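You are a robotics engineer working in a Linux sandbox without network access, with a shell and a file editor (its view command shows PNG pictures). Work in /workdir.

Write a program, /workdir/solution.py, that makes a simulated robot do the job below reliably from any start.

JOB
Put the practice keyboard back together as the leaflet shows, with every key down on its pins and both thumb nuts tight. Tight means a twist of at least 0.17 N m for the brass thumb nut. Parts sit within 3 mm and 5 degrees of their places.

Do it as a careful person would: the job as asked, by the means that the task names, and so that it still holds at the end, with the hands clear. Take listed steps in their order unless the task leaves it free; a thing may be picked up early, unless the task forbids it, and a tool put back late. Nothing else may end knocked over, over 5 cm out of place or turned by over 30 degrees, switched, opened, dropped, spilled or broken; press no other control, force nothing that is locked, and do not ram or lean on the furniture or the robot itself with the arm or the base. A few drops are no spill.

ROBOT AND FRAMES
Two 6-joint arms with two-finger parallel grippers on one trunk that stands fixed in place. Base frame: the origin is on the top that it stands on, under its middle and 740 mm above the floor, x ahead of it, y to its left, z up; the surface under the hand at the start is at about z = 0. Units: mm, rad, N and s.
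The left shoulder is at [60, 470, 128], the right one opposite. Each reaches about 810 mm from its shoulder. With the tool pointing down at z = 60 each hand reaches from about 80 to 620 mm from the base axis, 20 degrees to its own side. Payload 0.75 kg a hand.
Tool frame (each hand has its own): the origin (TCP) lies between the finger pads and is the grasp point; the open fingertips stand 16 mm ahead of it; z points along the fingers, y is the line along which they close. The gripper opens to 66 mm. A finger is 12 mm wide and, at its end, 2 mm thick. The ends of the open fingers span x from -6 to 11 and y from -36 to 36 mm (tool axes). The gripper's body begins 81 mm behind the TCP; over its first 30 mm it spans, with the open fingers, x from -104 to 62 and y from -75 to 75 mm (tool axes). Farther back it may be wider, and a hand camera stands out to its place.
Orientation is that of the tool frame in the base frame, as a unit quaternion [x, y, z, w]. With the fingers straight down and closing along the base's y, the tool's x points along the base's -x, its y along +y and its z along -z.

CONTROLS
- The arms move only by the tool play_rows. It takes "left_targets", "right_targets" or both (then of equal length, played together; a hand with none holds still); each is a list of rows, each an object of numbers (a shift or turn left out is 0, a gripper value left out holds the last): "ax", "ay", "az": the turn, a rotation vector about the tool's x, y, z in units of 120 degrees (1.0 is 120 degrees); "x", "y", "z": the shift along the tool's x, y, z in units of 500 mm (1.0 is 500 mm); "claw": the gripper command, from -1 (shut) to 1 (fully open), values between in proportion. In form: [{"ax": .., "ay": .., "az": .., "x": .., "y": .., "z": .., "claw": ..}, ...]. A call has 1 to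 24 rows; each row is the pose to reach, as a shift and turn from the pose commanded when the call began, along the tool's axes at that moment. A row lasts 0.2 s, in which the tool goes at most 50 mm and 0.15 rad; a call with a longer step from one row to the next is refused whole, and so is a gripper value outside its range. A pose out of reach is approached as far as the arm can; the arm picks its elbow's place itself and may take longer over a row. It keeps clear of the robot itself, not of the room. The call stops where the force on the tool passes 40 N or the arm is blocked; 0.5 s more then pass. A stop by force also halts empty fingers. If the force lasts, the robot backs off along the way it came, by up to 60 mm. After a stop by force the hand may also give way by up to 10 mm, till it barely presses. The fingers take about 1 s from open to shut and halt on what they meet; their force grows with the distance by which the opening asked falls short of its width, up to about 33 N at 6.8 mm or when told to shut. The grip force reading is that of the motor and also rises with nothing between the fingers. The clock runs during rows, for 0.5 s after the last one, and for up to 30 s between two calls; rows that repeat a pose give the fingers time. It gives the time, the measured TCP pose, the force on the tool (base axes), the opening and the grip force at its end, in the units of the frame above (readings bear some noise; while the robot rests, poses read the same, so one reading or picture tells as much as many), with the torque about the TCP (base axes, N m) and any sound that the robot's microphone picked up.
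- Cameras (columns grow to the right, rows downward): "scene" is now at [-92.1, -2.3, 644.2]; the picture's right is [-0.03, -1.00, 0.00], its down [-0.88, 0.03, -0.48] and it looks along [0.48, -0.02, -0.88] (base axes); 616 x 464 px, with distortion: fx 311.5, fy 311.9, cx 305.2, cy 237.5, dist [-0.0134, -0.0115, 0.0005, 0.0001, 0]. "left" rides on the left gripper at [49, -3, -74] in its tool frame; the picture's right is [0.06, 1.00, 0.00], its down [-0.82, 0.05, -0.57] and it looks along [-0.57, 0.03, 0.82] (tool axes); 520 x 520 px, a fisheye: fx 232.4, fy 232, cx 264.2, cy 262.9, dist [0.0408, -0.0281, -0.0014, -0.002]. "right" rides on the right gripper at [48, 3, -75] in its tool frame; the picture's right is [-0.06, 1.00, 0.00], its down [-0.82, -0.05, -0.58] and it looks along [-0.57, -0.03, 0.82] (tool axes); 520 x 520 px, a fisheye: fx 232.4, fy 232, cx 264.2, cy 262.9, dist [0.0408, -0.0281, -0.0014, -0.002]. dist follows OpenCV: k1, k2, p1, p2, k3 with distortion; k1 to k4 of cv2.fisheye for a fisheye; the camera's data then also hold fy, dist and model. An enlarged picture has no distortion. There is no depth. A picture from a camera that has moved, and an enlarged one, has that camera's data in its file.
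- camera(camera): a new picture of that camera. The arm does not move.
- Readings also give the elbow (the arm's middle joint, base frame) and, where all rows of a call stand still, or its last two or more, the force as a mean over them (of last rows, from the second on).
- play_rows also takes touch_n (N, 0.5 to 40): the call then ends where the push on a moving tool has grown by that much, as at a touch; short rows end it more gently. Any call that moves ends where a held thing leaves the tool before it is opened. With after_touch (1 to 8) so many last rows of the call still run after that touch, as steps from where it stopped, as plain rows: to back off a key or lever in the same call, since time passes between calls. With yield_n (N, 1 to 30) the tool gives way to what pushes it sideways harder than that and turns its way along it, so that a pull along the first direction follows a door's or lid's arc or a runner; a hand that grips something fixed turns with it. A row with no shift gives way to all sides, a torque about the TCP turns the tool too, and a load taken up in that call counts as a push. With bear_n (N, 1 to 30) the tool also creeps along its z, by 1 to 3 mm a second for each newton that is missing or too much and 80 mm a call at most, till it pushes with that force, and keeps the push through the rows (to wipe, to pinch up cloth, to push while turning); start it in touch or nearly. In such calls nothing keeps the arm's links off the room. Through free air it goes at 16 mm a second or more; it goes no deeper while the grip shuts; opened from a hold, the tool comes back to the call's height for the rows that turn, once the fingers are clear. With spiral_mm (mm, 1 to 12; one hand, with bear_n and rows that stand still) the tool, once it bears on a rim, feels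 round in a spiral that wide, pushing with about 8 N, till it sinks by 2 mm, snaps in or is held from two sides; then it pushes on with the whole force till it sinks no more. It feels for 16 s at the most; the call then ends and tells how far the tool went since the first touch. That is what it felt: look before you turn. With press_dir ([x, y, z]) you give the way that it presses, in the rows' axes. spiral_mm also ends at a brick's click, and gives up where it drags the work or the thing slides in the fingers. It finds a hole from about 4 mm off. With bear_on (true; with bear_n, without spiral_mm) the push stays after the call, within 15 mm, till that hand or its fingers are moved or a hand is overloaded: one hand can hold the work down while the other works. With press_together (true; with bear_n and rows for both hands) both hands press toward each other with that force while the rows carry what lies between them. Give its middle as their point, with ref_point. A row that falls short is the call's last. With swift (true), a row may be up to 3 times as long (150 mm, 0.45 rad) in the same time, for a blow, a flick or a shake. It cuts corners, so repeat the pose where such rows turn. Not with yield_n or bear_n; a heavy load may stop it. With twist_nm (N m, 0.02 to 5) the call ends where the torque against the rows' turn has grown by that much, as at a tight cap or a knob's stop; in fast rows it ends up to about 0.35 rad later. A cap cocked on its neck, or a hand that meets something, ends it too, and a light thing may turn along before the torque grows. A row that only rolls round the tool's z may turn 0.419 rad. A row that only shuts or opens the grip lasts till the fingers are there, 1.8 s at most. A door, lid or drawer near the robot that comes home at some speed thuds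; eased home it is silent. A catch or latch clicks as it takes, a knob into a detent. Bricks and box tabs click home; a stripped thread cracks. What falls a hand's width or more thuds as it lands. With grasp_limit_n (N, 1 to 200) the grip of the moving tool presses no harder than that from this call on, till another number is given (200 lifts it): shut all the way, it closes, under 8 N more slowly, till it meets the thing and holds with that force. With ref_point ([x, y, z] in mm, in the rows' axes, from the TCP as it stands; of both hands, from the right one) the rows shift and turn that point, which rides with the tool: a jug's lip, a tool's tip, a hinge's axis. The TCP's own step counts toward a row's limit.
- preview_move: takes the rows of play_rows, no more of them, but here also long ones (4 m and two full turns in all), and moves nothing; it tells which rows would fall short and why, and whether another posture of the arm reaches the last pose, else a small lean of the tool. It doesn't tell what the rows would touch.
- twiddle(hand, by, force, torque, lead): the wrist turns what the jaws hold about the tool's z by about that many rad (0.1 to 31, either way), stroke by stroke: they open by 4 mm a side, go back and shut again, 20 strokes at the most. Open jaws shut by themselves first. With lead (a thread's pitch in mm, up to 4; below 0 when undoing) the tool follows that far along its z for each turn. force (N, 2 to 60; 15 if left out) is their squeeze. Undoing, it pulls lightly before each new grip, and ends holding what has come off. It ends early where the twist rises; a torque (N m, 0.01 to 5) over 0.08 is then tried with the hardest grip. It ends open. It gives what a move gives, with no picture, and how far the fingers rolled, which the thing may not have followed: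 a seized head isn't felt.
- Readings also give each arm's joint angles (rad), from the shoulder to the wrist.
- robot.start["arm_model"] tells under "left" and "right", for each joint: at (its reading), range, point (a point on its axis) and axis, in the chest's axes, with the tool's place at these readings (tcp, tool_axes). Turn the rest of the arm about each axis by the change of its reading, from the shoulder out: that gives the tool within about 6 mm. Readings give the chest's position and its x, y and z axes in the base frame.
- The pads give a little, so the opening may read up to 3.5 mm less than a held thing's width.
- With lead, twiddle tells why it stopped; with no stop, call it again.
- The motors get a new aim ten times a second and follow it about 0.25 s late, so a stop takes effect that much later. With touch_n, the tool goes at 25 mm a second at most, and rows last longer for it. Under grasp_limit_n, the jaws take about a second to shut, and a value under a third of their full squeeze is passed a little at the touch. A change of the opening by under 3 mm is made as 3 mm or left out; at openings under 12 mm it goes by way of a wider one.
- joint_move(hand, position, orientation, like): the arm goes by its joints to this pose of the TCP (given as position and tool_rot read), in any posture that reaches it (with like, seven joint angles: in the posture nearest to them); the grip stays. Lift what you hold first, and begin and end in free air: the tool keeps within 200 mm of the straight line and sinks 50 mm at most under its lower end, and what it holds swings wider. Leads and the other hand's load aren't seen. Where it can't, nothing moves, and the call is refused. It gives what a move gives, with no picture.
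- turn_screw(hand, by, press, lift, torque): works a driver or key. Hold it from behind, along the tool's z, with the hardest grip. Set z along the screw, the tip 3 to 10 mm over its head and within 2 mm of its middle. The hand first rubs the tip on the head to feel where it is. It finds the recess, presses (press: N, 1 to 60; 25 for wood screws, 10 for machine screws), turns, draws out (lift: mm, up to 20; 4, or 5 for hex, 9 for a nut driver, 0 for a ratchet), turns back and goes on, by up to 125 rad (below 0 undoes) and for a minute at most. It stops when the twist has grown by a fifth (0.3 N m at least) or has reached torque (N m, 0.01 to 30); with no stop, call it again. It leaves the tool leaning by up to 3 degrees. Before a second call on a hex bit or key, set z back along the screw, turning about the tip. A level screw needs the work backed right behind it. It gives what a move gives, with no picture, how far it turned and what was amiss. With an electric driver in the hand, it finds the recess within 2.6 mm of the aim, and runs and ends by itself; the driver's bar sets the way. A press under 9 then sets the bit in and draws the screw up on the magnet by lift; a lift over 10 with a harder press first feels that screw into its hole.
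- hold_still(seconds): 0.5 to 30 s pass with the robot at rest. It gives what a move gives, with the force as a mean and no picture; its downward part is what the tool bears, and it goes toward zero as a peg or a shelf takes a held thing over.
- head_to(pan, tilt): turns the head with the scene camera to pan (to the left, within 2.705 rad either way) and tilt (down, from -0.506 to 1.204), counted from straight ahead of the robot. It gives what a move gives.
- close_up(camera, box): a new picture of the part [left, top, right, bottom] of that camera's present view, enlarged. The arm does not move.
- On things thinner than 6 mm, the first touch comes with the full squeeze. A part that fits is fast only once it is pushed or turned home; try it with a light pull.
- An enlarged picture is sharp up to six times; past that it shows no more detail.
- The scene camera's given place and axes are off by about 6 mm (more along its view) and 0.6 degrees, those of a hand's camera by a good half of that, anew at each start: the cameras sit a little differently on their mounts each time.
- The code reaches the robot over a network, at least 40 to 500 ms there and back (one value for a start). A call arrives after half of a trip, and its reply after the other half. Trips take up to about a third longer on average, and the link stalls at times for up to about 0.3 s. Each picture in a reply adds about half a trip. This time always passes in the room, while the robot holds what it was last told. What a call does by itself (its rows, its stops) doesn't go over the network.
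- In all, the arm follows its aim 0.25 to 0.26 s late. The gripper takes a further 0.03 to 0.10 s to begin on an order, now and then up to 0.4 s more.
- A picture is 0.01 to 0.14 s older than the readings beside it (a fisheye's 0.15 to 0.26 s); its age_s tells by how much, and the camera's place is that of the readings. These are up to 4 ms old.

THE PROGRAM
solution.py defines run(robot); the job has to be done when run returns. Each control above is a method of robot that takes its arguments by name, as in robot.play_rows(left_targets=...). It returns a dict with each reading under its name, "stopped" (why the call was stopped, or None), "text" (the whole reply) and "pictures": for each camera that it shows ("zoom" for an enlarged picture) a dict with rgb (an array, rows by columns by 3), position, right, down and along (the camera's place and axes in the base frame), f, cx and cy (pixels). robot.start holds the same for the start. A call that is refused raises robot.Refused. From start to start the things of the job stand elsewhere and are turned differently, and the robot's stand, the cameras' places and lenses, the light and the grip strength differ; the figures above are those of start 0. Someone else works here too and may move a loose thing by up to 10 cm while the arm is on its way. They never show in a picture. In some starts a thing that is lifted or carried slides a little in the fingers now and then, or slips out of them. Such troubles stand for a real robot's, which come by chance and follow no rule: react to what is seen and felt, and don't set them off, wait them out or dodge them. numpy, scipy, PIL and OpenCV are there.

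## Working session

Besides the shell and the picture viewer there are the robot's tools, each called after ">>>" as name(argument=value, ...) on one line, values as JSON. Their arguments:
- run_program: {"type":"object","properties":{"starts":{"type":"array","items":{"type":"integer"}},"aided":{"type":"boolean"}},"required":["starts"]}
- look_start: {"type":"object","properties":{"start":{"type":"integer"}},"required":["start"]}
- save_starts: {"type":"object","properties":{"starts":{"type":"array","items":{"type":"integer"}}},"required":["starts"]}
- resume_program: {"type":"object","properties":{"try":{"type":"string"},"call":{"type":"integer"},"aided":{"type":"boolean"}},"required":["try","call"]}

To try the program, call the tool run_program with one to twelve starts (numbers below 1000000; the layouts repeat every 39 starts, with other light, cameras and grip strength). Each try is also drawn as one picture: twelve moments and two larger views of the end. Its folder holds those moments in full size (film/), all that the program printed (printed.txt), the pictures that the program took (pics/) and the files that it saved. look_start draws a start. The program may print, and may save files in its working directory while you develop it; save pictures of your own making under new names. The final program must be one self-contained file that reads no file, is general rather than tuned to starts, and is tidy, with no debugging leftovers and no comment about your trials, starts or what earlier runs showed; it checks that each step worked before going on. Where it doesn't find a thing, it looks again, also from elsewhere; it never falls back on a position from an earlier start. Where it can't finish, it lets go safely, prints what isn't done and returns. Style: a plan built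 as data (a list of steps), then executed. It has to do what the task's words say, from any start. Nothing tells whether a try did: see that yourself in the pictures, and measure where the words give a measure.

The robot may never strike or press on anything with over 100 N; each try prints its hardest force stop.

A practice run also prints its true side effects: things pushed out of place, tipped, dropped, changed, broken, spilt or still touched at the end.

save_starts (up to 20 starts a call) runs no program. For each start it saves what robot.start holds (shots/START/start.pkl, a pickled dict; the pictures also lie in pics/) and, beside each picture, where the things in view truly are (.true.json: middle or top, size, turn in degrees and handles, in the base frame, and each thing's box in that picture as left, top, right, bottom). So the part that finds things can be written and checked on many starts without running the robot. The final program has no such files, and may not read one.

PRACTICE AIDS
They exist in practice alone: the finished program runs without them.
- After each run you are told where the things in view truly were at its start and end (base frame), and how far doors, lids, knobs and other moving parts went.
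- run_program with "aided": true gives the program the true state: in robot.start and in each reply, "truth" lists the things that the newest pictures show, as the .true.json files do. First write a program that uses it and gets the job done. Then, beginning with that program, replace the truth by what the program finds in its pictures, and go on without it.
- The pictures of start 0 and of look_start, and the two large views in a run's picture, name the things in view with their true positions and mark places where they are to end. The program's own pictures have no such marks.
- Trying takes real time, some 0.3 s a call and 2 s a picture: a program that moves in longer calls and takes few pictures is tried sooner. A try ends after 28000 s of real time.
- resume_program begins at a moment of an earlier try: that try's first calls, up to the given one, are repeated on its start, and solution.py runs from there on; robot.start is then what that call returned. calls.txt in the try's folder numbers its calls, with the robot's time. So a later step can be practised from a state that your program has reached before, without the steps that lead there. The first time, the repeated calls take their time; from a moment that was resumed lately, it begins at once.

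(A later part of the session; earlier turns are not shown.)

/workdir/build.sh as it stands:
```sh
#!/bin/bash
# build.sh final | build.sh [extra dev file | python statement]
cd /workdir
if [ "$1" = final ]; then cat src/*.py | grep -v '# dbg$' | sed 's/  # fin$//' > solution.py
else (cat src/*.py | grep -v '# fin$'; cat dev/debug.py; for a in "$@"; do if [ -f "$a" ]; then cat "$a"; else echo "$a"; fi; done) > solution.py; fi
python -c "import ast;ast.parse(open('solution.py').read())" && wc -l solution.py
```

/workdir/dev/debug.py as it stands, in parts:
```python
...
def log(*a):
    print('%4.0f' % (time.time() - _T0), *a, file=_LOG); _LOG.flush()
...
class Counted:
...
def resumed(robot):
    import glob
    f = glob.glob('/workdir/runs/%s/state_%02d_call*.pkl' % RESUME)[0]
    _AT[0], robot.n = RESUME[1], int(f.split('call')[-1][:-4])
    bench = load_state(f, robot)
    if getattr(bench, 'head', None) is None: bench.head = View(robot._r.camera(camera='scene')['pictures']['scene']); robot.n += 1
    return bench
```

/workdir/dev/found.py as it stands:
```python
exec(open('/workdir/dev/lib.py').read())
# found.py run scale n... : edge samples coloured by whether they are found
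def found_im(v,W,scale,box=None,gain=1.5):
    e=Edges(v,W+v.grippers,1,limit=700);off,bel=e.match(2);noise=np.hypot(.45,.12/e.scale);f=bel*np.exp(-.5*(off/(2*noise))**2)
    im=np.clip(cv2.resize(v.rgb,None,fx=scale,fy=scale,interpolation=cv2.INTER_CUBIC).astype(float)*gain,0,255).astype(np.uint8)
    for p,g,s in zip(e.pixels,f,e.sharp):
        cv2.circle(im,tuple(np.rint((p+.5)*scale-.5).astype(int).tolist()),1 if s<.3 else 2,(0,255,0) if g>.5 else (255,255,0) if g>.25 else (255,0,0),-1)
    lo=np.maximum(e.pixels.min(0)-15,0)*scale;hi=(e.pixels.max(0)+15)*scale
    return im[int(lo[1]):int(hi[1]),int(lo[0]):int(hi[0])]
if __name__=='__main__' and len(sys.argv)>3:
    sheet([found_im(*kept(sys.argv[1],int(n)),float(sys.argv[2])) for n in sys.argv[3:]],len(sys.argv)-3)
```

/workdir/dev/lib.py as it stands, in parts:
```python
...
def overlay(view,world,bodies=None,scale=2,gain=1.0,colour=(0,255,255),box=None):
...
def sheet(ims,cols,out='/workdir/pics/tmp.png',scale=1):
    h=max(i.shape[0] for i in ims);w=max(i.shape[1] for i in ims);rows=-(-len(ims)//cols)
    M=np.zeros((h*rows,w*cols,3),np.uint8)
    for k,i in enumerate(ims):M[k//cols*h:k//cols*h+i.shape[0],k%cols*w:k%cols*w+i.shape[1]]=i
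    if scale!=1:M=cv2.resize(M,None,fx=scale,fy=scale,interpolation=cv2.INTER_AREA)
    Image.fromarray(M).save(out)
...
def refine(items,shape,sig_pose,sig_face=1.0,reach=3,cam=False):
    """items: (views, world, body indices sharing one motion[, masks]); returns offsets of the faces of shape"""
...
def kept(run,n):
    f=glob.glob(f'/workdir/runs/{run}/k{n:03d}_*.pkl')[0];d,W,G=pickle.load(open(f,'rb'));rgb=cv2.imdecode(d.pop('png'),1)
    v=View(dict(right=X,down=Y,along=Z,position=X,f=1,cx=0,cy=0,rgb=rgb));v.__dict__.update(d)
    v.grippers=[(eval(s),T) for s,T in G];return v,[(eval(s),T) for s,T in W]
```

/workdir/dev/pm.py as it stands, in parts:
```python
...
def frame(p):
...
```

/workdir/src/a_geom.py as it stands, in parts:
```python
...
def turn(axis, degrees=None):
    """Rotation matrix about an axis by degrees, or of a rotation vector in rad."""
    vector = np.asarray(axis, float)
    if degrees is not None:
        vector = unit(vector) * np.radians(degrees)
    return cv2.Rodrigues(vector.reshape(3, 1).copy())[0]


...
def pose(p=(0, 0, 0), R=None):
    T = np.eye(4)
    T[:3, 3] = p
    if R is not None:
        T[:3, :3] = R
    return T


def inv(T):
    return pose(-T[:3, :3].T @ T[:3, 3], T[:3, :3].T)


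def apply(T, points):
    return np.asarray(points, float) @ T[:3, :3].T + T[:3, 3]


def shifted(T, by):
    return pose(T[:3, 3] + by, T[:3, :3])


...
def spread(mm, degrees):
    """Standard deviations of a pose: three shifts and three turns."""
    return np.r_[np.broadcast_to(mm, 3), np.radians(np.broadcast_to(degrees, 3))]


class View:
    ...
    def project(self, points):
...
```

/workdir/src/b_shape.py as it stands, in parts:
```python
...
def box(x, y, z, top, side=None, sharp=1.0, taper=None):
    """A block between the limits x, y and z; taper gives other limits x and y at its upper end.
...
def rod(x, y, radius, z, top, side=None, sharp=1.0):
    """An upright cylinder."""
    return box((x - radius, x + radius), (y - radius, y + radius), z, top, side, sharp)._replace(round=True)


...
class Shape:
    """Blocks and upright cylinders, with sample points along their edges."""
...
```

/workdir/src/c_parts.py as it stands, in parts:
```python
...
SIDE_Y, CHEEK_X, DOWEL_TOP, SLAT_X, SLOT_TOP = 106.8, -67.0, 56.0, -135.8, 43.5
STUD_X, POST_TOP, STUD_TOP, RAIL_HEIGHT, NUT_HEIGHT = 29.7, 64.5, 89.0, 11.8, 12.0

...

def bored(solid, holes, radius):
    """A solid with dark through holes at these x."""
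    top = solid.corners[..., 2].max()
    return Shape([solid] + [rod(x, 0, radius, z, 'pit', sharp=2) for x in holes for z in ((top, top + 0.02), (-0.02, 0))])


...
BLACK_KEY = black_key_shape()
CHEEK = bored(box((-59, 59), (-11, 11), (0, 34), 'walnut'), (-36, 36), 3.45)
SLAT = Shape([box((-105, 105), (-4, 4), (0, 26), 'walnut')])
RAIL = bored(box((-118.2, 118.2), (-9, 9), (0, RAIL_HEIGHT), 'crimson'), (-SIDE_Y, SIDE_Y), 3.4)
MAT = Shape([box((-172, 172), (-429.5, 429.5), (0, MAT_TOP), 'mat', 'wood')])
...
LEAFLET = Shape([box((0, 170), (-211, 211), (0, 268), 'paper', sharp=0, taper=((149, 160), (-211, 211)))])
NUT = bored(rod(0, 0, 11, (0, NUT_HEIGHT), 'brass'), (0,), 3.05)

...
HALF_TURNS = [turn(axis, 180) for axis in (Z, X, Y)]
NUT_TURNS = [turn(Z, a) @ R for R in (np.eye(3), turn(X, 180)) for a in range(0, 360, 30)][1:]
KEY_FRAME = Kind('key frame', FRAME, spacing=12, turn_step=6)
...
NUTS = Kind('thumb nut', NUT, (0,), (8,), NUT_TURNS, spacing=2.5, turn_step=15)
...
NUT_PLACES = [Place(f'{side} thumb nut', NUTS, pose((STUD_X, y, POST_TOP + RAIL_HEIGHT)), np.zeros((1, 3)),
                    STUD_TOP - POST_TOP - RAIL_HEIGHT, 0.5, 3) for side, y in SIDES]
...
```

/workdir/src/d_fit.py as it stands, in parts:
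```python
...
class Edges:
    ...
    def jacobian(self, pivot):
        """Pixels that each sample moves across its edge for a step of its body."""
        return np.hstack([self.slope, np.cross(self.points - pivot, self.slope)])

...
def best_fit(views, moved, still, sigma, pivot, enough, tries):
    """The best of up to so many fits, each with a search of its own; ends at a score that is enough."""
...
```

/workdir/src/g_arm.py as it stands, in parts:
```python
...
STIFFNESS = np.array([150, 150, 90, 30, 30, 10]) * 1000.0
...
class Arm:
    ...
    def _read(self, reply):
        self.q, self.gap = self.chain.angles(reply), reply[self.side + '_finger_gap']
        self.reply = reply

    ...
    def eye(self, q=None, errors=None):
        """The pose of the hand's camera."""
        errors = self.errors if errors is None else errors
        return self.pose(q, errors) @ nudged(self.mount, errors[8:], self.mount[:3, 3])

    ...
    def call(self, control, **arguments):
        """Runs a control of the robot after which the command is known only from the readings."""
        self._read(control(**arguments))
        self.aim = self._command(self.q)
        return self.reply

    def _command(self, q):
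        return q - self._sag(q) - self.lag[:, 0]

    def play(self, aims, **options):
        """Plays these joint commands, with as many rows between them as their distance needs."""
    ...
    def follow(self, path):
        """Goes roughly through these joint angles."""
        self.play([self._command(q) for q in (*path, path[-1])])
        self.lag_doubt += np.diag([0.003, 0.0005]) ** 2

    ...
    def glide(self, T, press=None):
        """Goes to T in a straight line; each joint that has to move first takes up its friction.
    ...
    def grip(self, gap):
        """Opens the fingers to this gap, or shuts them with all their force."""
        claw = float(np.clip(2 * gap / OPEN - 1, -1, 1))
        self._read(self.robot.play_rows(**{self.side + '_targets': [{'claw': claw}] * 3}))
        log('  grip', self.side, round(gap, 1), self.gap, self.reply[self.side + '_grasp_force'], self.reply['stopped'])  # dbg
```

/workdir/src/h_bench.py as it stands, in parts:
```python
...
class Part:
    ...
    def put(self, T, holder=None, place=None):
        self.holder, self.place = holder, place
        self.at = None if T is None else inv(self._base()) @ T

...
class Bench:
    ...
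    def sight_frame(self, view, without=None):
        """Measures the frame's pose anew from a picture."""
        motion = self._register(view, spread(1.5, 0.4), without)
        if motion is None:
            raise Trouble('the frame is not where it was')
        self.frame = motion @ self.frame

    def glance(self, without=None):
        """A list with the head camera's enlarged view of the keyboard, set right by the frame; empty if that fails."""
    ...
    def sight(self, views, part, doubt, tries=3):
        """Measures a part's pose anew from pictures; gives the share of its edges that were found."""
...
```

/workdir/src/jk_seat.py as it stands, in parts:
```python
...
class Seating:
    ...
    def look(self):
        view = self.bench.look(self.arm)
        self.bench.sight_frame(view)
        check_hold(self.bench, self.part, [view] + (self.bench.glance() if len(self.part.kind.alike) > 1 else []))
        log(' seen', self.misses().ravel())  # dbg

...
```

>>> resume_program(try="023_start35", call=112, aided=true)

```text
start 35: the program ran to its end; ended at 382 s after 44 calls; force stops 0; side effects: kb nut0 is still touched; picture: runs/024_start35/film.png
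truly, at the start (base frame, mm): red-dot piano key middle [431.0, 242.0, 22.0], turned 180.0 degrees; orange-dot piano key middle [485.0, -282.0, 22.0], turned 0.0 degrees; yellow-dot piano key middle [327.0, -282.0, 22.0], turned 0.0 degrees; green-dot piano key middle [480.0, 242.0, 22.0], turned 180.0 degrees; teal-dot piano key middle [336.0, 242.0, 22.0], turned 180.0 degrees; blue-dot piano key middle [379.0, -282.0, 22.0], turned 0.0 degrees; purple-dot piano key middle [392.0, 242.0, 22.0], turned 180.0 degrees; pink-dot piano key middle [433.0, -282.0, 22.0], turned 0.0 degrees; black piano key middle [290.0, 217.0, 24.0], turned 180.0 degrees; black piano key middle [247.0, 217.0, 24.0], turned 180.0 degrees; black piano key middle [204.0, 217.0, 24.0], turned 180.0 degrees; black piano key middle [282.0, -257.0, 24.0], turned 0.0 degrees; black piano key middle [237.0, -257.0, 24.0], turned 0.0 degrees; cheek block middle [425.0, 388.0, 25.0], turned -90.0 degrees; cheek block middle [425.0, -428.0, 25.0], turned -90.0 degrees; front slat middle [97.0, -78.0, 13.0], turned -89.0 degrees
truly, at the end (base frame, mm): red-dot piano key middle [431.0, 242.0, 22.0], turned 180.0 degrees; orange-dot piano key middle [485.0, -282.0, 22.0], turned 0.0 degrees; yellow-dot piano key middle [327.0, -282.0, 22.0], turned 0.0 degrees; green-dot piano key middle [480.0, 242.0, 22.0], turned 180.0 degrees; teal-dot piano key middle [336.0, 242.0, 22.0], turned 180.0 degrees; blue-dot piano key middle [379.0, -282.0, 22.0], turned 0.0 degrees; purple-dot piano key middle [392.0, 242.0, 22.0], turned 180.0 degrees; pink-dot piano key middle [433.0, -282.0, 22.0], turned 0.0 degrees; black piano key middle [290.0, 217.0, 24.0], turned 180.0 degrees; black piano key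 middle [247.0, 217.0, 24.0], turned 180.0 degrees; black piano key middle [204.0, 217.0, 24.0], turned 180.0 degrees; black piano key middle [282.0, -257.0, 24.0], turned 0.0 degrees; black piano key middle [237.0, -257.0, 24.0], turned 0.0 degrees; cheek block middle [425.0, 388.0, 25.0], turned -90.0 degrees; cheek block middle [425.0, -428.0, 25.0], turned -90.0 degrees; front slat middle [97.0, -78.0, 13.0], turned -89.0 degrees
```

```bash
cd /workdir; W=700 ./lg 024_start35 'glide\|travel\|  frame '
```

```text
111 route left thumb nut 0.6 [('left', array([-2., -1., 4.]), array([ 0., 0., -1.]), 0)]
119 grip left 57.0 56.9 0.1 None
120 sight thumb nut 0.57 45 [-2.12 -0.5 0.11 0.02 0.02 -0. ] [k001]
121 grip left 40.0 40.0 0.1 None
126 sight thumb nut 0.60 55 [-0.18 0.22 0.31 -0.01 0.22 0. ] [k002]
135 grip left 0 22.6 33.1 None
141 sight thumb nut 0.54 66 [-0.39 0.47 2.18 -0.29 0.24 0. ] [k003]
141 route left thumb nut 0.0 [('left', array([-2., -1., 2.]), array([-0., 0., -1.]), 0)] [k004] [k005] [k006] [k007]
166 route left thumb nut 0.0 [('left', array([-2., -1., 2.]), array([-0., 0., -1.]), 0)]
175 sight thumb nut 0.47 105 [-0.09 -0.05 -0.31 -0.24 0.16 -0. ] [k008] [k009]
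175 seen [ 2.09 -4.45 41.85]
178 at 25.7 [ 0.18 -0.9 22.9 ]
180 at 19.7 [ 0.84 0.26 19.76]
182 sight thumb nut 0.54 99 [ 0.13 0.12 -0.08 -0.06 0.14 -0. ] [k010] [k011]
182 seen [ 0.91 0.3 19.38]
186 at 16.7 [-0.19 0.53 15.25]
189 at 14.7 [-0. 0.26 15.03]
193 at 9.7 [ 0.21 -0.03 12. ]
196 sight thumb nut 0.54 102 [ 0.17 0.12 -0.37 -0.18 0.16 -0. ] [k012] [k013]
196 seen [ 0.31 0.04 11.69]
204 at 10.2 [0.38 0.09 9.6 ]
210 at 8.1 [0.42 0.04 9.57]
217 at 8.1 [0.42 0.13 9.52]
220 sight thumb nut 0.58 106 [ 0.29 -0.44 0.16 0.71 -0.29 0. ] [k014] [k015]
220 seen [ 0.75 -0.22 9.59]
343 t: 353.5
left_position: [433.2, 80.4, 101.1]
left_tool_rot: [0.956, 0.293, 0.024, -0.009]
left_ft_force: [-0.8, 1.6, 0.6]
left_mean force: [-1.1, 1.42, 0.59]
left_wrist_torque: [0.03, 0.08, -0.02]
left_finger_gap: 55.9
left_grasp_force: 0.0
left_joint angles: [0.827, 0.702, 0.0, 0.93, -0.052, 1.506, -1.717]
left_elbow: [222.1, 294.0, 319.1]
right_position: [282.5, -466.8, 284.7]
right_tool_rot: [0.013, 1.0, 0.02, 0.011]
right_ft_force: [0.0, 0.6, 0.5]
right_mean force: [-0.09, -0.19, 0.18]
right_wrist_torque: [-0.04, 0.01, 0.02]
right_finger_gap: 49.9
right_grasp_force: 0.1
right_joint angles: [-0.023, -0.445, 0.0, 1.817, 0.04, 1.751, 0.01]
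right_elbow: [-16.0, -468.1, 424.1]
chest position:
343 at [[1.49 0.24 8.52]] [k016]
412 t: 381.8
left_position: [430.6, 82.3, 101.1]
left_tool_rot: [0.93, -0.366, 0.006, -0.028]
left_ft_force: [5.1, -5.8, 5.4]
left_wrist_torque: [0.0, 0.17, 0.05]
left_finger_gap: 23.4
left_grasp_force: 12.7
left_joint angles: [0.829, 0.703, 0.0, 0.927, -0.056, 1.524, -3.06]
left_elbow: [222.1, 293.0, 317.9]
right_position: [282.5, -466.9, 284.8]
right_tool_rot: [0.014, 1.0, 0.02, 0.011]
right_ft_force: [0.4, 0.0, 0.7]
right_wrist_torque: [-0.01, 0.01, 0.05]
right_finger_gap: 49.9
right_grasp_force: 0.2
right_joint angles: [-0.023, -0.445, 0.0, 1.817, 0.04, 1.751, 0.012]
right_elbow: [-16.0, -468.1, 424.1]
chest position: [0.0, -0.0, 128.1]
chest axes: [[1.0, 0.0, 0.0001], [0.0, 1.0, 0.0], [-0.0
412 at [[-0.73 2.02 8.61]] [k017]
```

```bash
cd /workdir; python - <<'E'
exec(open('/workdir/dev/lib.py').read())
ims=[]
for n in (4,6,7,9,15):
    v,W=kept('024_start35',n);p=v.project(apply(W[0][1],NUT.middle));h=100 if n<8 else 55
    ims.append(overlay(v,W,[] if n<8 else [0,1],200/h,1.3,box=(*np.maximum(p-h,0),*(p+h)))[:400,:400])
for n in (14,16,17):
    v,W=kept('024_start35',n);ims.append(overlay(v,W,[],2,1.2,box=(160,180,360,380)))
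sheet(ims,4)
E
tail -8 runs/024_start35/calls.txt; cat runs/024_start35/printed.txt | tail -5
```

```text
149 294.8 s play_rows
150 296.3 s play_rows
151 296.4 s camera
152 296.8 s close_up
153 353.5 s twiddle
154 353.7 s camera
155 381.8 s twiddle
156 381.9 s camera
```

View /workdir/pics/tmp.png

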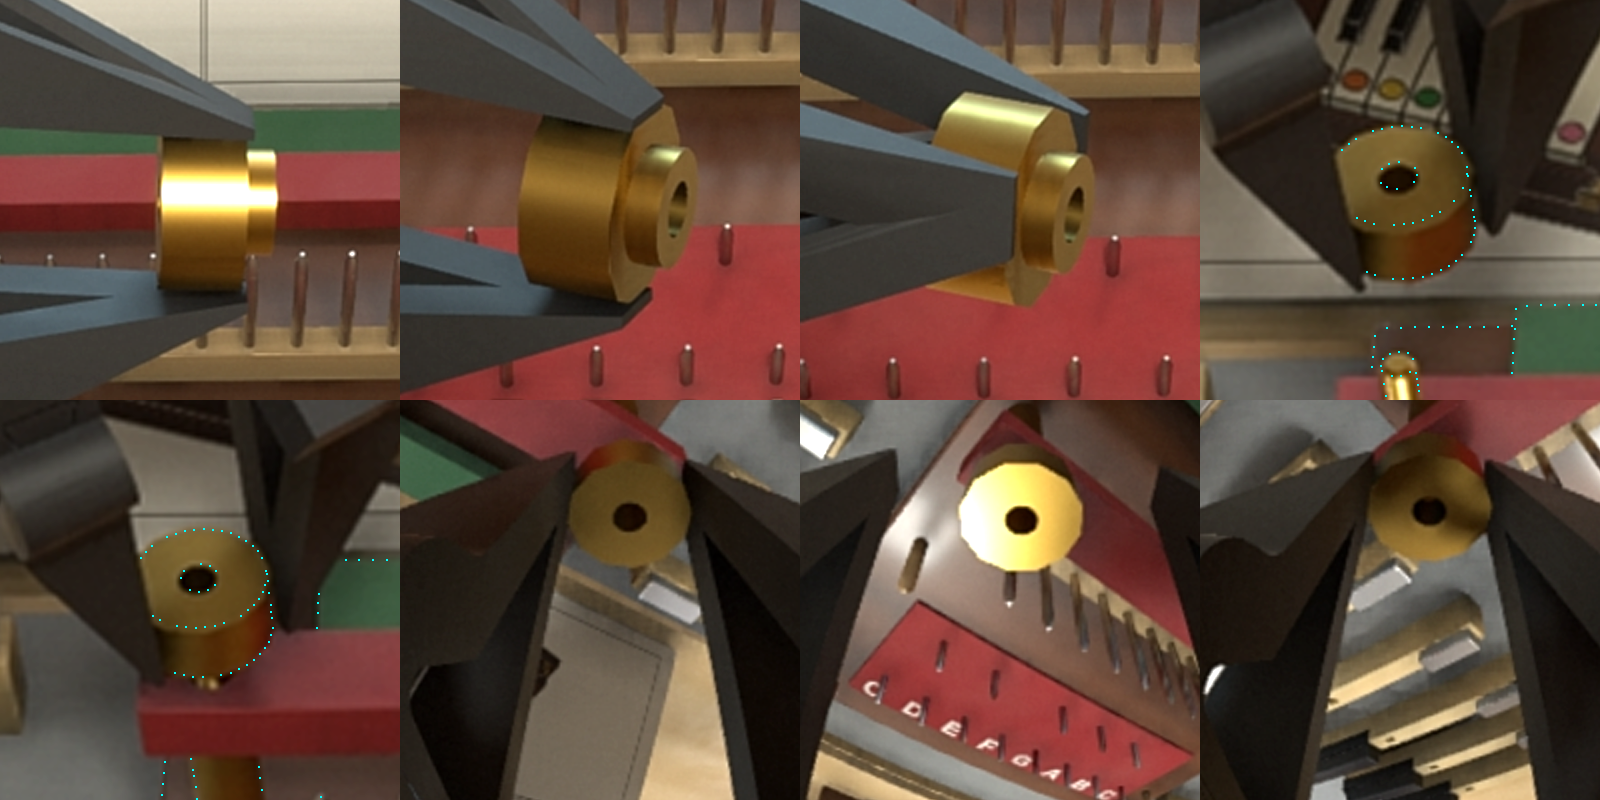

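```bash
cd /workdir; cat > /tmp/e.py <<'E'
exec(open('/workdir/dev/found.py').read())
def nut(r,h,rc,hc): return Shape([rod(0,0,r,(hc,hc+h),'brass'),rod(0,0,rc,(0,hc),'brass'),rod(0,0,2.9,(hc+h,hc+h+.02),'pit',sharp=2),rod(0,0,2.9,(-.02,0),'pit',sharp=2)])
S=nut(11.6,12,7.5,4)
items=[];ims=[]
for ns in ((4,),(5,),(6,),(7,),(8,9),(10,11),(12,13),(14,15)):
    vs=[kept('024_start35',n) for n in ns];W=vs[0][1];views=[v for v,_ in vs];T=W[0][1]@pose(-4*Z)
    if len(ns)==1: views[0].grippers=[]
    r=best_fit(views,[(S,T)],W[1:],spread((3,3,3),3) if len(ns)==1 else spread(1,1),apply(T,S.middle),.9,6);T=r.motion@T;print(ns,round(r.score,2),r.count)
    items.append((views,[(S,T)]+W[1:],[0]))
    if len(ns)==1 or ns[0]==14: ims.append(found_im(views[-1],[(S,T)]+W[1:],2 if len(ns)==1 else 5))
refine(items,S,spread(2,2),sig_face=2,reach=4)
for n in (1,2):
    v,W=kept('024_start35',n);T=W[0][1]@pose(-4*Z);r=best_fit([v],[(S,T)],W[1:],spread(2,1),apply(T,S.middle),.9,6);print(r.score,(r.motion@T)[:3,3]);ims.append(found_im(v,[(S,r.motion@T)]+W[1:],5))
sheet(ims,4)
E
python /tmp/e.py
```

```text
(4,) 0.31 44
(5,) 0.33 52
(6,) 0.4 66
(7,) 0.32 114
(8, 9) 0.62 105
(10, 11) 0.7 97
(12, 13) 0.71 99
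(14, 15) 0.71 103
0 brass rod x 0.14 y 0.11 r 11.65 z 4.18 15.76 d [ 0.14  0.11  0.05 -0.18 -0.24] sd [0.63 0.62 0.05 0.55 0.55]
1 brass rod x 0.09 y 0.33 r 7.38 z 0.17 4.23 d [ 0.09  0.33 -0.12 -0.17  0.23] sd [0.72 0.67 0.26 0.56 0.6 ]
2 pit rod x 0.35 y 0.21 r 2.97 z 16.00 15.55 d [ 0.35  0.21  0.07  0.   -0.47] sd [0.67 0.64 0.08 2.   0.69]
3 pit rod x 0.06 y 0.34 r 2.60 z -0.02 0.32 d [ 0.06  0.34 -0.3   0.    0.32] sd [0.86 0.77 0.45 2.   0.6 ]
0.633557430207177 [326.55 403.11   2.95]
0.5533563172391402 [326.43 403.12   3.63]
```

View /workdir/pics/tmp.png

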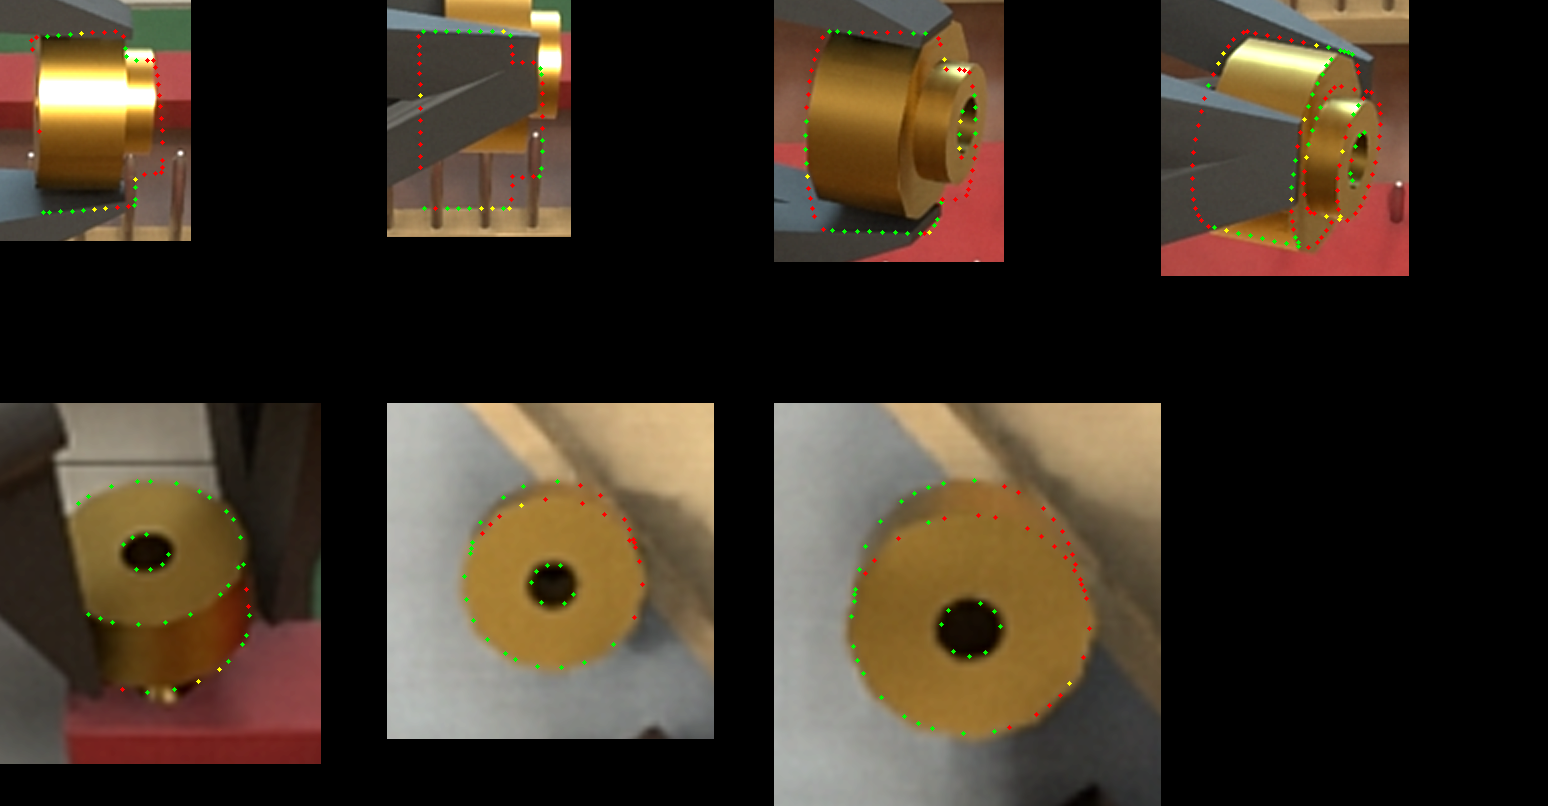

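```bash
cd /workdir; python - <<'E'
s=open('src/c_parts.py').read()
s=s.replace("89.0, 11.8, 12.0","89.0, 11.8, 15.7")
s=s.replace('''def bored(solid, holes, radius):
    """A solid with dark through holes at these x."""
    top = solid.corners[..., 2].max()
    return Shape([solid] + [rod(x, 0, radius, z, 'pit', sharp=2) for x in holes for z in ((top, top + 0.02), (-0.02, 0))])''','''def bored(solids, holes, radius):
    """Solids with dark through holes at these x."""
    top = solids[0].corners[..., 2].max()
    return Shape(solids + [rod(x, 0, radius, z, 'pit', sharp=2) for x in holes for z in ((top, top + 0.02), (-0.02, 0))])''')
s=s.replace("bored(box((-59, 59), (-11, 11), (0, 34), 'walnut'),","bored([box((-59, 59), (-11, 11), (0, 34), 'walnut')],").replace("bored(box((-118.2, 118.2), (-9, 9), (0, RAIL_HEIGHT), 'crimson'),","bored([box((-118.2, 118.2), (-9, 9), (0, RAIL_HEIGHT), 'crimson')],")
s=s.replace("NUT = bored(rod(0, 0, 11, (0, NUT_HEIGHT), 'brass'), (0,), 3.05)","NUT = bored([rod(0, 0, 11.7, (4, NUT_HEIGHT), 'brass'), rod(0, 0, 7.1, (0, 4), 'brass')], (0,), 2.95)")
s=s.replace("NUT_TURNS = [turn(Z, a) @ R for R in (np.eye(3), turn(X, 180)) for a in range(0, 360, 30)][1:]","NUT_TURNS = [turn(Z, a) for a in range(30, 360, 30)]")
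open('src/c_parts.py','w').write(s)
E
cat > dev/x9.py <<'E'
RESUME=('024_start35',20)
def tail(r): return [l for l in r['text'].split('\n') if not l.startswith(('left_','right_','chest','head','t:'))]
def run(robot):
    robot=Counted(robot);bench=resumed(robot)
    for arm in bench.arms: arm._read(robot.start);arm.aim=arm._command(arm.q)
    arm=bench.arms[0];place=NUT_PLACES[0]
    nut=min((p for p in bench.parts if p.kind is NUTS),key=lambda p:-p.T[1,3])
    nut.put(shifted(bench.frame@place.pose,5.5*Z),place=place)
    def see():
        v=bench.look(arm);bench.sight_frame(v,nut);bench.sight([v]+bench.glance(nut),nut,spread((.7,.7,1.5),.5))
        log('NUT',(inv(place.pose)@nut.at)[:3,3],'in tool',(inv(arm.pose())@nut.T)[:3,3],'q5',arm.q[5])
    def roll(to,step,**o):
        by=-arm.chain.sign*(to-arm.q[5]);n=int(abs(by)/step)+1
        for k in range(0,n,24):
            r=robot.play_rows(left_targets=[{'az':by/n*(i+1)/np.radians(120)} for i in range(min(24,n-k))],**o);arm._read(r)
            log('roll',arm.q[5].round(3),arm.pose()[:3,3],'gap',arm.gap,'F',r['left_ft_force'],'M',r['left_wrist_torque'],r['stopped'],tail(r))
            if r['stopped']: break
        arm.aim=arm._command(arm.q);return r['stopped']
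    see()
    for k in range(12):
        if roll(-2.7,0.25,twist_nm=0.12,**({'bear_n':2} if k%2 else {})): break
        arm.grip(34);roll(2.7,0.4);see()
        T=arm.pose();c=apply(nut.T,(0,0,5.5))
        arm.glide(shifted(T,c-apply(T,(0,0,16))),press=0);arm.grip(0)
    see()
    for k in range(14):
        r=robot.play_rows(left_targets=[{'az':0.02/np.radians(120)}]*3);arm._read(r);log('step',arm.q[5].round(3),arm.gap,r['left_wrist_torque'],tail(r))
        if abs(r['left_wrist_torque'][2])>0.36: break
    r=arm.call(robot.twiddle,hand='left',by=1.0,force=15,torque=0.25,lead=1.0);log(arm.q[5],r['left_wrist_torque'],tail(r));see()
E
./build.sh dev/x9.py
```

```text
1835 solution.py
```

>>> resume_program(try="024_start35", call=152, aided=true)

```text
start 35: the program crashed; ended at 341 s after 20 calls; force stops 0; side effects: kb nut0 is still touched; picture: runs/025_start35/film.png
truly, at the start (base frame, mm): red-dot piano key middle [431.0, 242.0, 22.0], turned 180.0 degrees; orange-dot piano key middle [485.0, -282.0, 22.0], turned 0.0 degrees; yellow-dot piano key middle [327.0, -282.0, 22.0], turned 0.0 degrees; green-dot piano key middle [480.0, 242.0, 22.0], turned 180.0 degrees; teal-dot piano key middle [336.0, 242.0, 22.0], turned 180.0 degrees; blue-dot piano key middle [379.0, -282.0, 22.0], turned 0.0 degrees; purple-dot piano key middle [392.0, 242.0, 22.0], turned 180.0 degrees; pink-dot piano key middle [433.0, -282.0, 22.0], turned 0.0 degrees; black piano key middle [290.0, 217.0, 24.0], turned 180.0 degrees; black piano key middle [247.0, 217.0, 24.0], turned 180.0 degrees; black piano key middle [204.0, 217.0, 24.0], turned 180.0 degrees; black piano key middle [282.0, -257.0, 24.0], turned 0.0 degrees; black piano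 key middle [237.0, -257.0, 24.0], turned 0.0 degrees; cheek block middle [425.0, 388.0, 25.0], turned -90.0 degrees; cheek block middle [425.0, -428.0, 25.0], turned -90.0 degrees; front slat middle [97.0, -78.0, 13.0], turned -89.0 degrees
truly, at the end (base frame, mm): red-dot piano key middle [431.0, 242.0, 22.0], turned 180.0 degrees; orange-dot piano key middle [485.0, -282.0, 22.0], turned 0.0 degrees; yellow-dot piano key middle [327.0, -282.0, 22.0], turned 0.0 degrees; green-dot piano key middle [480.0, 242.0, 22.0], turned 180.0 degrees; teal-dot piano key middle [336.0, 244.0, 22.0], turned -180.0 degrees; blue-dot piano key middle [379.0, -282.0, 22.0], turned 0.0 degrees; purple-dot piano key middle [392.0, 242.0, 22.0], turned 180.0 degrees; pink-dot piano key middle [433.0, -282.0, 22.0], turned 0.0 degrees; black piano key middle [291.0, 221.0, 24.0], turned -179.0 degrees; black piano key middle [247.0, 217.0, 24.0], turned 180.0 degrees; black piano key middle [204.0, 217.0, 24.0], turned 180.0 degrees; black piano key middle [282.0, -257.0, 24.0], turned 0.0 degrees; black piano key middle [237.0, -257.0, 24.0], turned 0.0 degrees; cheek block middle [425.0, 388.0, 25.0], turned -90.0 degrees; cheek block middle [425.0, -428.0, 25.0], turned -90.0 degrees; front slat middle [97.0, -78.0, 13.0], turned -89.0 degrees
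Traceback (most recent call last):
  File "solution.py", line 1828, in run
    arm.grip(34);roll(2.7,0.4);see()
                               ~~~^^
  File "solution.py", line 1816, in see
    v=bench.look(arm);bench.sight_frame(v,nut);bench.sight([v]+bench.glance(nut),nut,spread((.7,.7,1.5),.5))
                      ~~~~~~~~~~~~~~~~~^^^^^^^
  File "solution.py", line 1203, in sight_frame
    raise Trouble('the frame is not where it was')
<run_path>.Trouble: the frame is not where it was
```

```bash
cd /workdir; W=420 ./lg 025_start35 'glide\|travel\|  frame \|sight'
```

```text
 [k001] [k002]
107 NUT [0.34 0.27 5.81] in tool [ 0.43 0.17 22.23] q5 1.339101443360194
132 roll -2.693 [425.77 86.96 103.23] gap 21.3 F [4.1, -5.2, 4.6] M [-0.12, 0.02, 0.1] None ["left joints allow a turn about the tool's z of: [0.349, -5.76]"]
134 grip left 34 34.3 0.1 None
138 roll 2.695 [423.92 89.62 99.16] gap 34.3 F [1.6, -2.6, 1.2] M [-0.01, 0.05, -0.02] None ["left joints allow a turn about the tool's z of: [5.76, -0.349]"] [k003] [k004]
140 NUT [0.52 0.16 4.79] in tool [ 2.25 0.24 18. ] q5 2.6951478584175
146 grip left 0 21.3 32.8 None
183 roll -2.688 [423.59 87.74 96.18] gap 21.3 F [-6.4, 6.8, 8.3] M [-0.09, -0.12, 0.1] None ["left joints allow a turn about the tool's z of: [0.349, -5.76]"]
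189 grip left 34 33.8 0.0 None
205 roll 2.674 [398.51 60.74 91.63] gap 33.3 F [-6.7, -6.2, 4.6] M [0.22, 0.07, -0.29] None ["left joints allow a turn about the tool's z of: [5.76, -0.349]"] [k005] [k006]
209 NUT [0.52 0.16 4.79] in tool [-19.2 -34.73 10.95] q5 2.6743198655879006
230 grip left 0 21.3 32.8 None
259 roll -2.691 [451.03 113.54 99.95] gap 21.3 F [-6.8, 4.8, -1.3] M [-0.22, -0.18, 0.03] None ["left joints allow a turn about the tool's z of: [0.349, -5.76]"]
263 grip left 34 34.3 0.0 None
271 roll 2.679 [452.73 116.12 101.37] gap 34.3 F [-0.4, 0.7, -0.3] M [-0.02, -0.04, -0.01] None ["left joints allow a turn about the tool's z of: [5.76, -0.349]"]
273 register failed 0.14 [k007]
```

```bash
cd /workdir; cat > dev/x9.py <<'E'
RESUME=('024_start35',20)
def tail(r): return [l for l in r['text'].split('\n') if not l.startswith(('left_','right_','chest','head','t:','left joints'))]
def run(robot):
    robot=Counted(robot);bench=resumed(robot)
    for arm in bench.arms: arm._read(robot.start);arm.aim=arm._command(arm.q)
    arm=bench.arms[0];place=NUT_PLACES[0]
    nut=min((p for p in bench.parts if p.kind is NUTS),key=lambda p:-p.T[1,3])
    nut.put(shifted(bench.frame@place.pose,5.5*Z),place=place)
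    def see():
        v=bench.look(arm);bench.sight_frame(v,nut);s=bench.sight([v]+bench.glance(nut),nut,spread((.7,.7,1.5),.5))
        log('NUT %.2f'%s,(inv(place.pose)@nut.at)[:3,3],'in tool',(inv(arm.pose())@nut.T)[:3,3],'frame',bench.frame[:3,3],robot.n)
    def roll(to,step,**o):
        by=-arm.chain.sign*(to-arm.aim[5]);n=int(abs(by)/step)+1
        for k in range(0,n,24):
            m=min(24,n-k)
            r=robot.play_rows(left_targets=[{'az':by/n*(i+1)/np.radians(120)} for i in range(m)],**o);arm._read(r)
            arm.aim[5]-=arm.chain.sign*by/n*m
            log('roll',arm.q[5].round(3),arm.pose()[:3,3],'gap',arm.gap,'F',r['left_ft_force'],'M',r['left_wrist_torque'],r['stopped'],tail(r))
            if r['stopped']: arm.aim=arm._command(arm.q);break
        return r['stopped']
    see();arm.play([arm.aim+3*arm.chain.jacobian(arm.q)[1][2]/STIFFNESS])
    for k in range(9):
        h=(inv(place.pose)@nut.at)[2,3]
        if roll(-2.7,0.4 if h>2.2 else 0.12,twist_nm=0.12): break
        arm.follow([arm.q]);arm.grip(34);roll(2.7,0.4);see()
        T=arm.pose();c=apply(nut.T,(0,0,7));T=shifted(T,c-apply(T,(0,0,16)))
        arm.glide(shifted(T,4*Z));arm.glide(T);log('in tool',(inv(arm.pose())@nut.T)[:3,3]);arm.grip(0)
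        if abs(arm.gap-22)>3: return
    see()
    for k in range(14):
        r=robot.play_rows(left_targets=[{'az':0.02/np.radians(120)}]*3);arm._read(r);log('step','%.3f'%arm.q[5],arm.gap,r['left_wrist_torque'],tail(r),robot.n)
        if abs(r['left_wrist_torque'][2])>0.36: break
    r=arm.call(robot.twiddle,hand='left',by=1.0,force=15,torque=0.25,lead=1.0);log(arm.q[5],r['left_wrist_torque'],tail(r));see()
E
./build.sh dev/x9.py
```

```text
1839 solution.py
```

>>> resume_program(try="024_start35", call=152, aided=true)

```text
start 35: the program ran to its end; ended at 443 s after 82 calls; force stops 0; side effects: none; picture: runs/026_start35/film.png
truly, at the start (base frame, mm): red-dot piano key middle [431.0, 242.0, 22.0], turned 180.0 degrees; orange-dot piano key middle [485.0, -282.0, 22.0], turned 0.0 degrees; yellow-dot piano key middle [327.0, -282.0, 22.0], turned 0.0 degrees; green-dot piano key middle [480.0, 242.0, 22.0], turned 180.0 degrees; teal-dot piano key middle [336.0, 242.0, 22.0], turned 180.0 degrees; blue-dot piano key middle [379.0, -282.0, 22.0], turned 0.0 degrees; purple-dot piano key middle [392.0, 242.0, 22.0], turned 180.0 degrees; pink-dot piano key middle [433.0, -282.0, 22.0], turned 0.0 degrees; black piano key middle [290.0, 217.0, 24.0], turned 180.0 degrees; black piano key middle [247.0, 217.0, 24.0], turned 180.0 degrees; black piano key middle [204.0, 217.0, 24.0], turned 180.0 degrees; black piano key middle [282.0, -257.0, 24.0], turned 0.0 degrees; black piano key middle [237.0, -257.0, 24.0], turned 0.0 degrees; cheek block middle [425.0, 388.0, 25.0], turned -90.0 degrees; cheek block middle [425.0, -428.0, 25.0], turned -90.0 degrees; front slat middle [97.0, -78.0, 13.0], turned -89.0 degrees
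truly, at the end (base frame, mm): red-dot piano key middle [431.0, 242.0, 22.0], turned 180.0 degrees; orange-dot piano key middle [485.0, -282.0, 22.0], turned 0.0 degrees; yellow-dot piano key middle [327.0, -282.0, 22.0], turned 0.0 degrees; green-dot piano key middle [480.0, 242.0, 22.0], turned 180.0 degrees; teal-dot piano key middle [336.0, 242.0, 22.0], turned 180.0 degrees; blue-dot piano key middle [379.0, -282.0, 22.0], turned 0.0 degrees; purple-dot piano key middle [392.0, 242.0, 22.0], turned 180.0 degrees; pink-dot piano key middle [433.0, -282.0, 22.0], turned 0.0 degrees; black piano key middle [290.0, 217.0, 24.0], turned 180.0 degrees; black piano key middle [247.0, 217.0, 24.0], turned 180.0 degrees; black piano key middle [204.0, 217.0, 24.0], turned 180.0 degrees; black piano key middle [282.0, -257.0, 24.0], turned 0.0 degrees; black piano key middle [237.0, -257.0, 24.0], turned 0.0 degrees; cheek block middle [425.0, 388.0, 25.0], turned -90.0 degrees; cheek block middle [425.0, -428.0, 25.0], turned -90.0 degrees; front slat middle [97.0, -78.0, 13.0], turned -89.0 degrees
```

```bash
cd /workdir; W=520 ./lg 026_start35 'glide\|travel\|  frame \|sight\|grip\|\[k'
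```

```text
6 NUT 0.71 [0.37 0.31 5.74] in tool [ 0.39 0.18 22.26] frame [396.37 -19.74 -0.44] 115
26 roll -2.689 [425.58 87.36 103.78] gap 21.3 F [-0.3, -0.4, -2.7] M [-0.14, -0.03, 0.07] None []
37 roll 2.688 [423.43 90.44 98.99] gap 34.3 F [-2.9, 3.2, 0.6] M [0.02, 0.06, -0.07] None []
40 NUT 0.67 [0.52 0.24 4.6 ] in tool [ 3.01 0.07 17.91] frame [396.33 -20.07 0.71] 122
44 in tool [ 2.4 -0.33 15.5 ]
69 roll -2.688 [420.94 89.62 96.61] gap 21.3 F [-1.9, 1.7, -0.4] M [-0.08, -0.1, 0.11] None []
82 roll 2.684 [421.02 90.08 95.87] gap 34.3 F [1.1, -0.6, 0.4] M [-0.03, -0.03, -0.05] None []
84 NUT 0.71 [0.32 0.16 3.91] in tool [ 1.12 -0.63 15.83] frame [394.36 -18.51 0.78] 131
87 in tool [-0.43 0.52 23.12]
109 roll -2.692 [423.61 88.98 102.6 ] gap 21.3 F [2.8, -2.7, -0.3] M [-0.1, -0.04, 0.06] None []
119 roll 2.688 [424.31 89.49 102.35] gap 34.3 F [4.8, -5.1, 0.3] M [0.03, 0.07, -0.05] None []
121 NUT 0.59 [0.32 0.09 3.25] in tool [-0.15 2.38 22.85] frame [394.54 -18.48 0.94] 140
124 in tool [ 0.63 -0.66 20.44]
144 roll -2.687 [421.85 89.64 98.52] gap 21.3 F [-1.1, 1.8, -0.1] M [-0.3, -0.08, 0.06] None []
155 roll 2.69 [422.21 89.63 98.39] gap 34.3 F [-0.8, 0.8, -1.0] M [0.03, 0.01, -0.08] None []
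157 NUT 0.70 [0.36 0.04 2.25] in tool [-0.3 1.11 20.09] frame [394.11 -17.88 0.81] 149
160 in tool [ 0.58 -0.69 24.46]
179 roll -2.689 [419.89 90.34 103.94] gap 21.3 F [1.4, 0.5, -3.8] M [-0.23, -0.06, 0.07] None []
191 roll 2.691 [420.42 90.22 104.79] gap 34.3 F [1.7, -1.7, -0.6] M [-0.07, -0.03, -0.01] None []
193 NUT 0.59 [0.3 0.05 1.38] in tool [-0.41 0.98 27.04] frame [393.26 -17.04 1.11] 158
196 in tool [ 1.3 0.19 19.46]
232 roll -0.18 [420.59 89.84 96.72] gap 21.3 F [-1.8, 2.9, 0.1] M [-0.24, -0.12, 0.07] None []
254 roll -2.697 [418.42 91.64 95.92] gap 21.3 F [0.0, -0.8, 3.1] M [-0.06, -0.06, 0.06] None []
266 roll 2.683 [419.01 92.03 97.32] gap 34.3 F [-2.7, 2.9, -1.3] M [-0.02, -0.06, -0.06] None []
269 NUT 0.66 [ 0.36 -0. 0.53] in tool [ 0.46 1.08 20.71] frame [393. -16.21 0.69] 168
272 in tool [ 0.3 -0.88 22.93]
306 roll -0.177 [418.79 91.19 98.07] gap 21.3 F [-0.3, 0.8, 2.2] M [-0.13, 0.04, 0.09] None []
327 roll -2.69 [418.1 91.67 97.06] gap 21.6 F [-4.8, 5.2, 0.0] M [-0.36, -0.07, 0.08] None []
338 roll 2.688 [418.38 92.19 98.24] gap 34.6 F [-2.0, 1.8, -0.3] M [0.1, 0.0, -0.03] None []
340 NUT 0.65 [ 0.45 -0.06 -0.29] in tool [ 1.24 0.71 22.25] frame [393.8 -16.7 1.04] 178
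343 in tool [ 0.75 0.03 21.05]
359 roll 1.847 [418.18 91.03 96.53] gap 21.3 F [-2.7, 3.6, -1.5] M [-0.16, -0.1, -0.26] stopped in row 8 (left hand): the torque grew by the amount asked; the commanded pose is now the measured one ['stopped in row 8 (left hand): the torque grew by the amount asked; the commanded pose is now the measured one']
364 NUT 0.66 [ 0. 0.25 -0.46] in tool [-0.14 0.08 20.9 ] frame [392.46 -15.89 0.57] 184
370 step 1.850 21.3 [-0.14, -0.14, 0.17] [] 185
376 step 1.834 21.3 [-0.08, -0.15, 0.26] [] 186
382 step 1.811 21.3 [-0.01, -0.1, 0.23] [] 187
389 step 1.792 21.3 [-0.08, -0.14, 0.28] [] 188
395 step 1.773 21.3 [0.02, -0.03, 0.33] [] 189
403 step 1.756 21.3 [0.09, -0.02, 0.29] [] 190
409 step 1.733 21.3 [-0.02, -0.12, 0.31] [] 191
416 step 1.716 21.3 [-0.03, -0.19, 0.39] [] 192
449 0.7094227387665798 [0.09, 0.04, 0.05] ['fingers rolled: 0.995', 'strokes: 1']
451 NUT 0.65 [-0.09 -0. -0.34] in tool [-6.26 -1.35 19.92] frame [393.96 -15.92 0.69] 195
```

```bash
cd /workdir; sed -n '215,236p' runs/026_start35/calls.txt | tr '\n' ';'; cat > dev/x10.py <<'E'
RESUME=('024_start35',20)
def tail(r): return [l for l in r['text'].split('\n') if not l.startswith(('left_','right_','chest','head','t:','left joints'))]
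def run(robot):
    robot=Counted(robot);bench=resumed(robot)
    for arm in bench.arms: log(arm.lag.T*1000);arm._read(robot.start);arm.aim=arm.q.copy()
    arm=bench.arms[0];place=NUT_PLACES[0];log([k for k in robot.start])
    def steps(by,n):
        q0=arm.q[5]
        for k in range(n):
            r=robot.play_rows(left_targets=[{'az':by/np.radians(120)}]*2);arm._read(r);arm.aim[5]-=by
            log('step','%.3f lag %.3f'%(arm.q[5]-q0,arm.q[5]-arm.aim[5]),arm.gap,r['left_wrist_torque'],tail(r))
    arm.aim[5]-=0.16;arm.aim[5]+=1.847-arm.q[5]
    log('lag',arm.q[5]-arm.aim[5]);arm.follow([arm.q]);arm.grip(34);log(arm.pose()[:3,3]);T=arm.pose()
    arm.grip(0);steps(-0.015,22)
    arm.follow([arm.q]);arm.grip(34)
    for h in (10,20,30): arm.glide(shifted(T,h*Z))
    for h in (24,18,12): arm.glide(shifted(T,h*Z))
E
./build.sh dev/x10.py
```

```text
215 416.3 s play_rows;216 416.4 s camera;217 416.8 s close_up;218 418.6 s play_rows;219 420.1 s play_rows;220 421.6 s play_rows;221 424.0 s play_rows;222 424.1 s camera;223 424.5 s close_up;224 426.2 s play_rows;225 427.4 s play_rows;226 428.7 s play_rows;227 430.0 s play_rows;228 431.3 s play_rows;229 432.5 s play_rows;230 433.8 s play_rows;231 435.1 s play_rows;232 442.8 s twiddle;233 442.9 s camera;234 443.3 s close_up;1823 solution.py
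```

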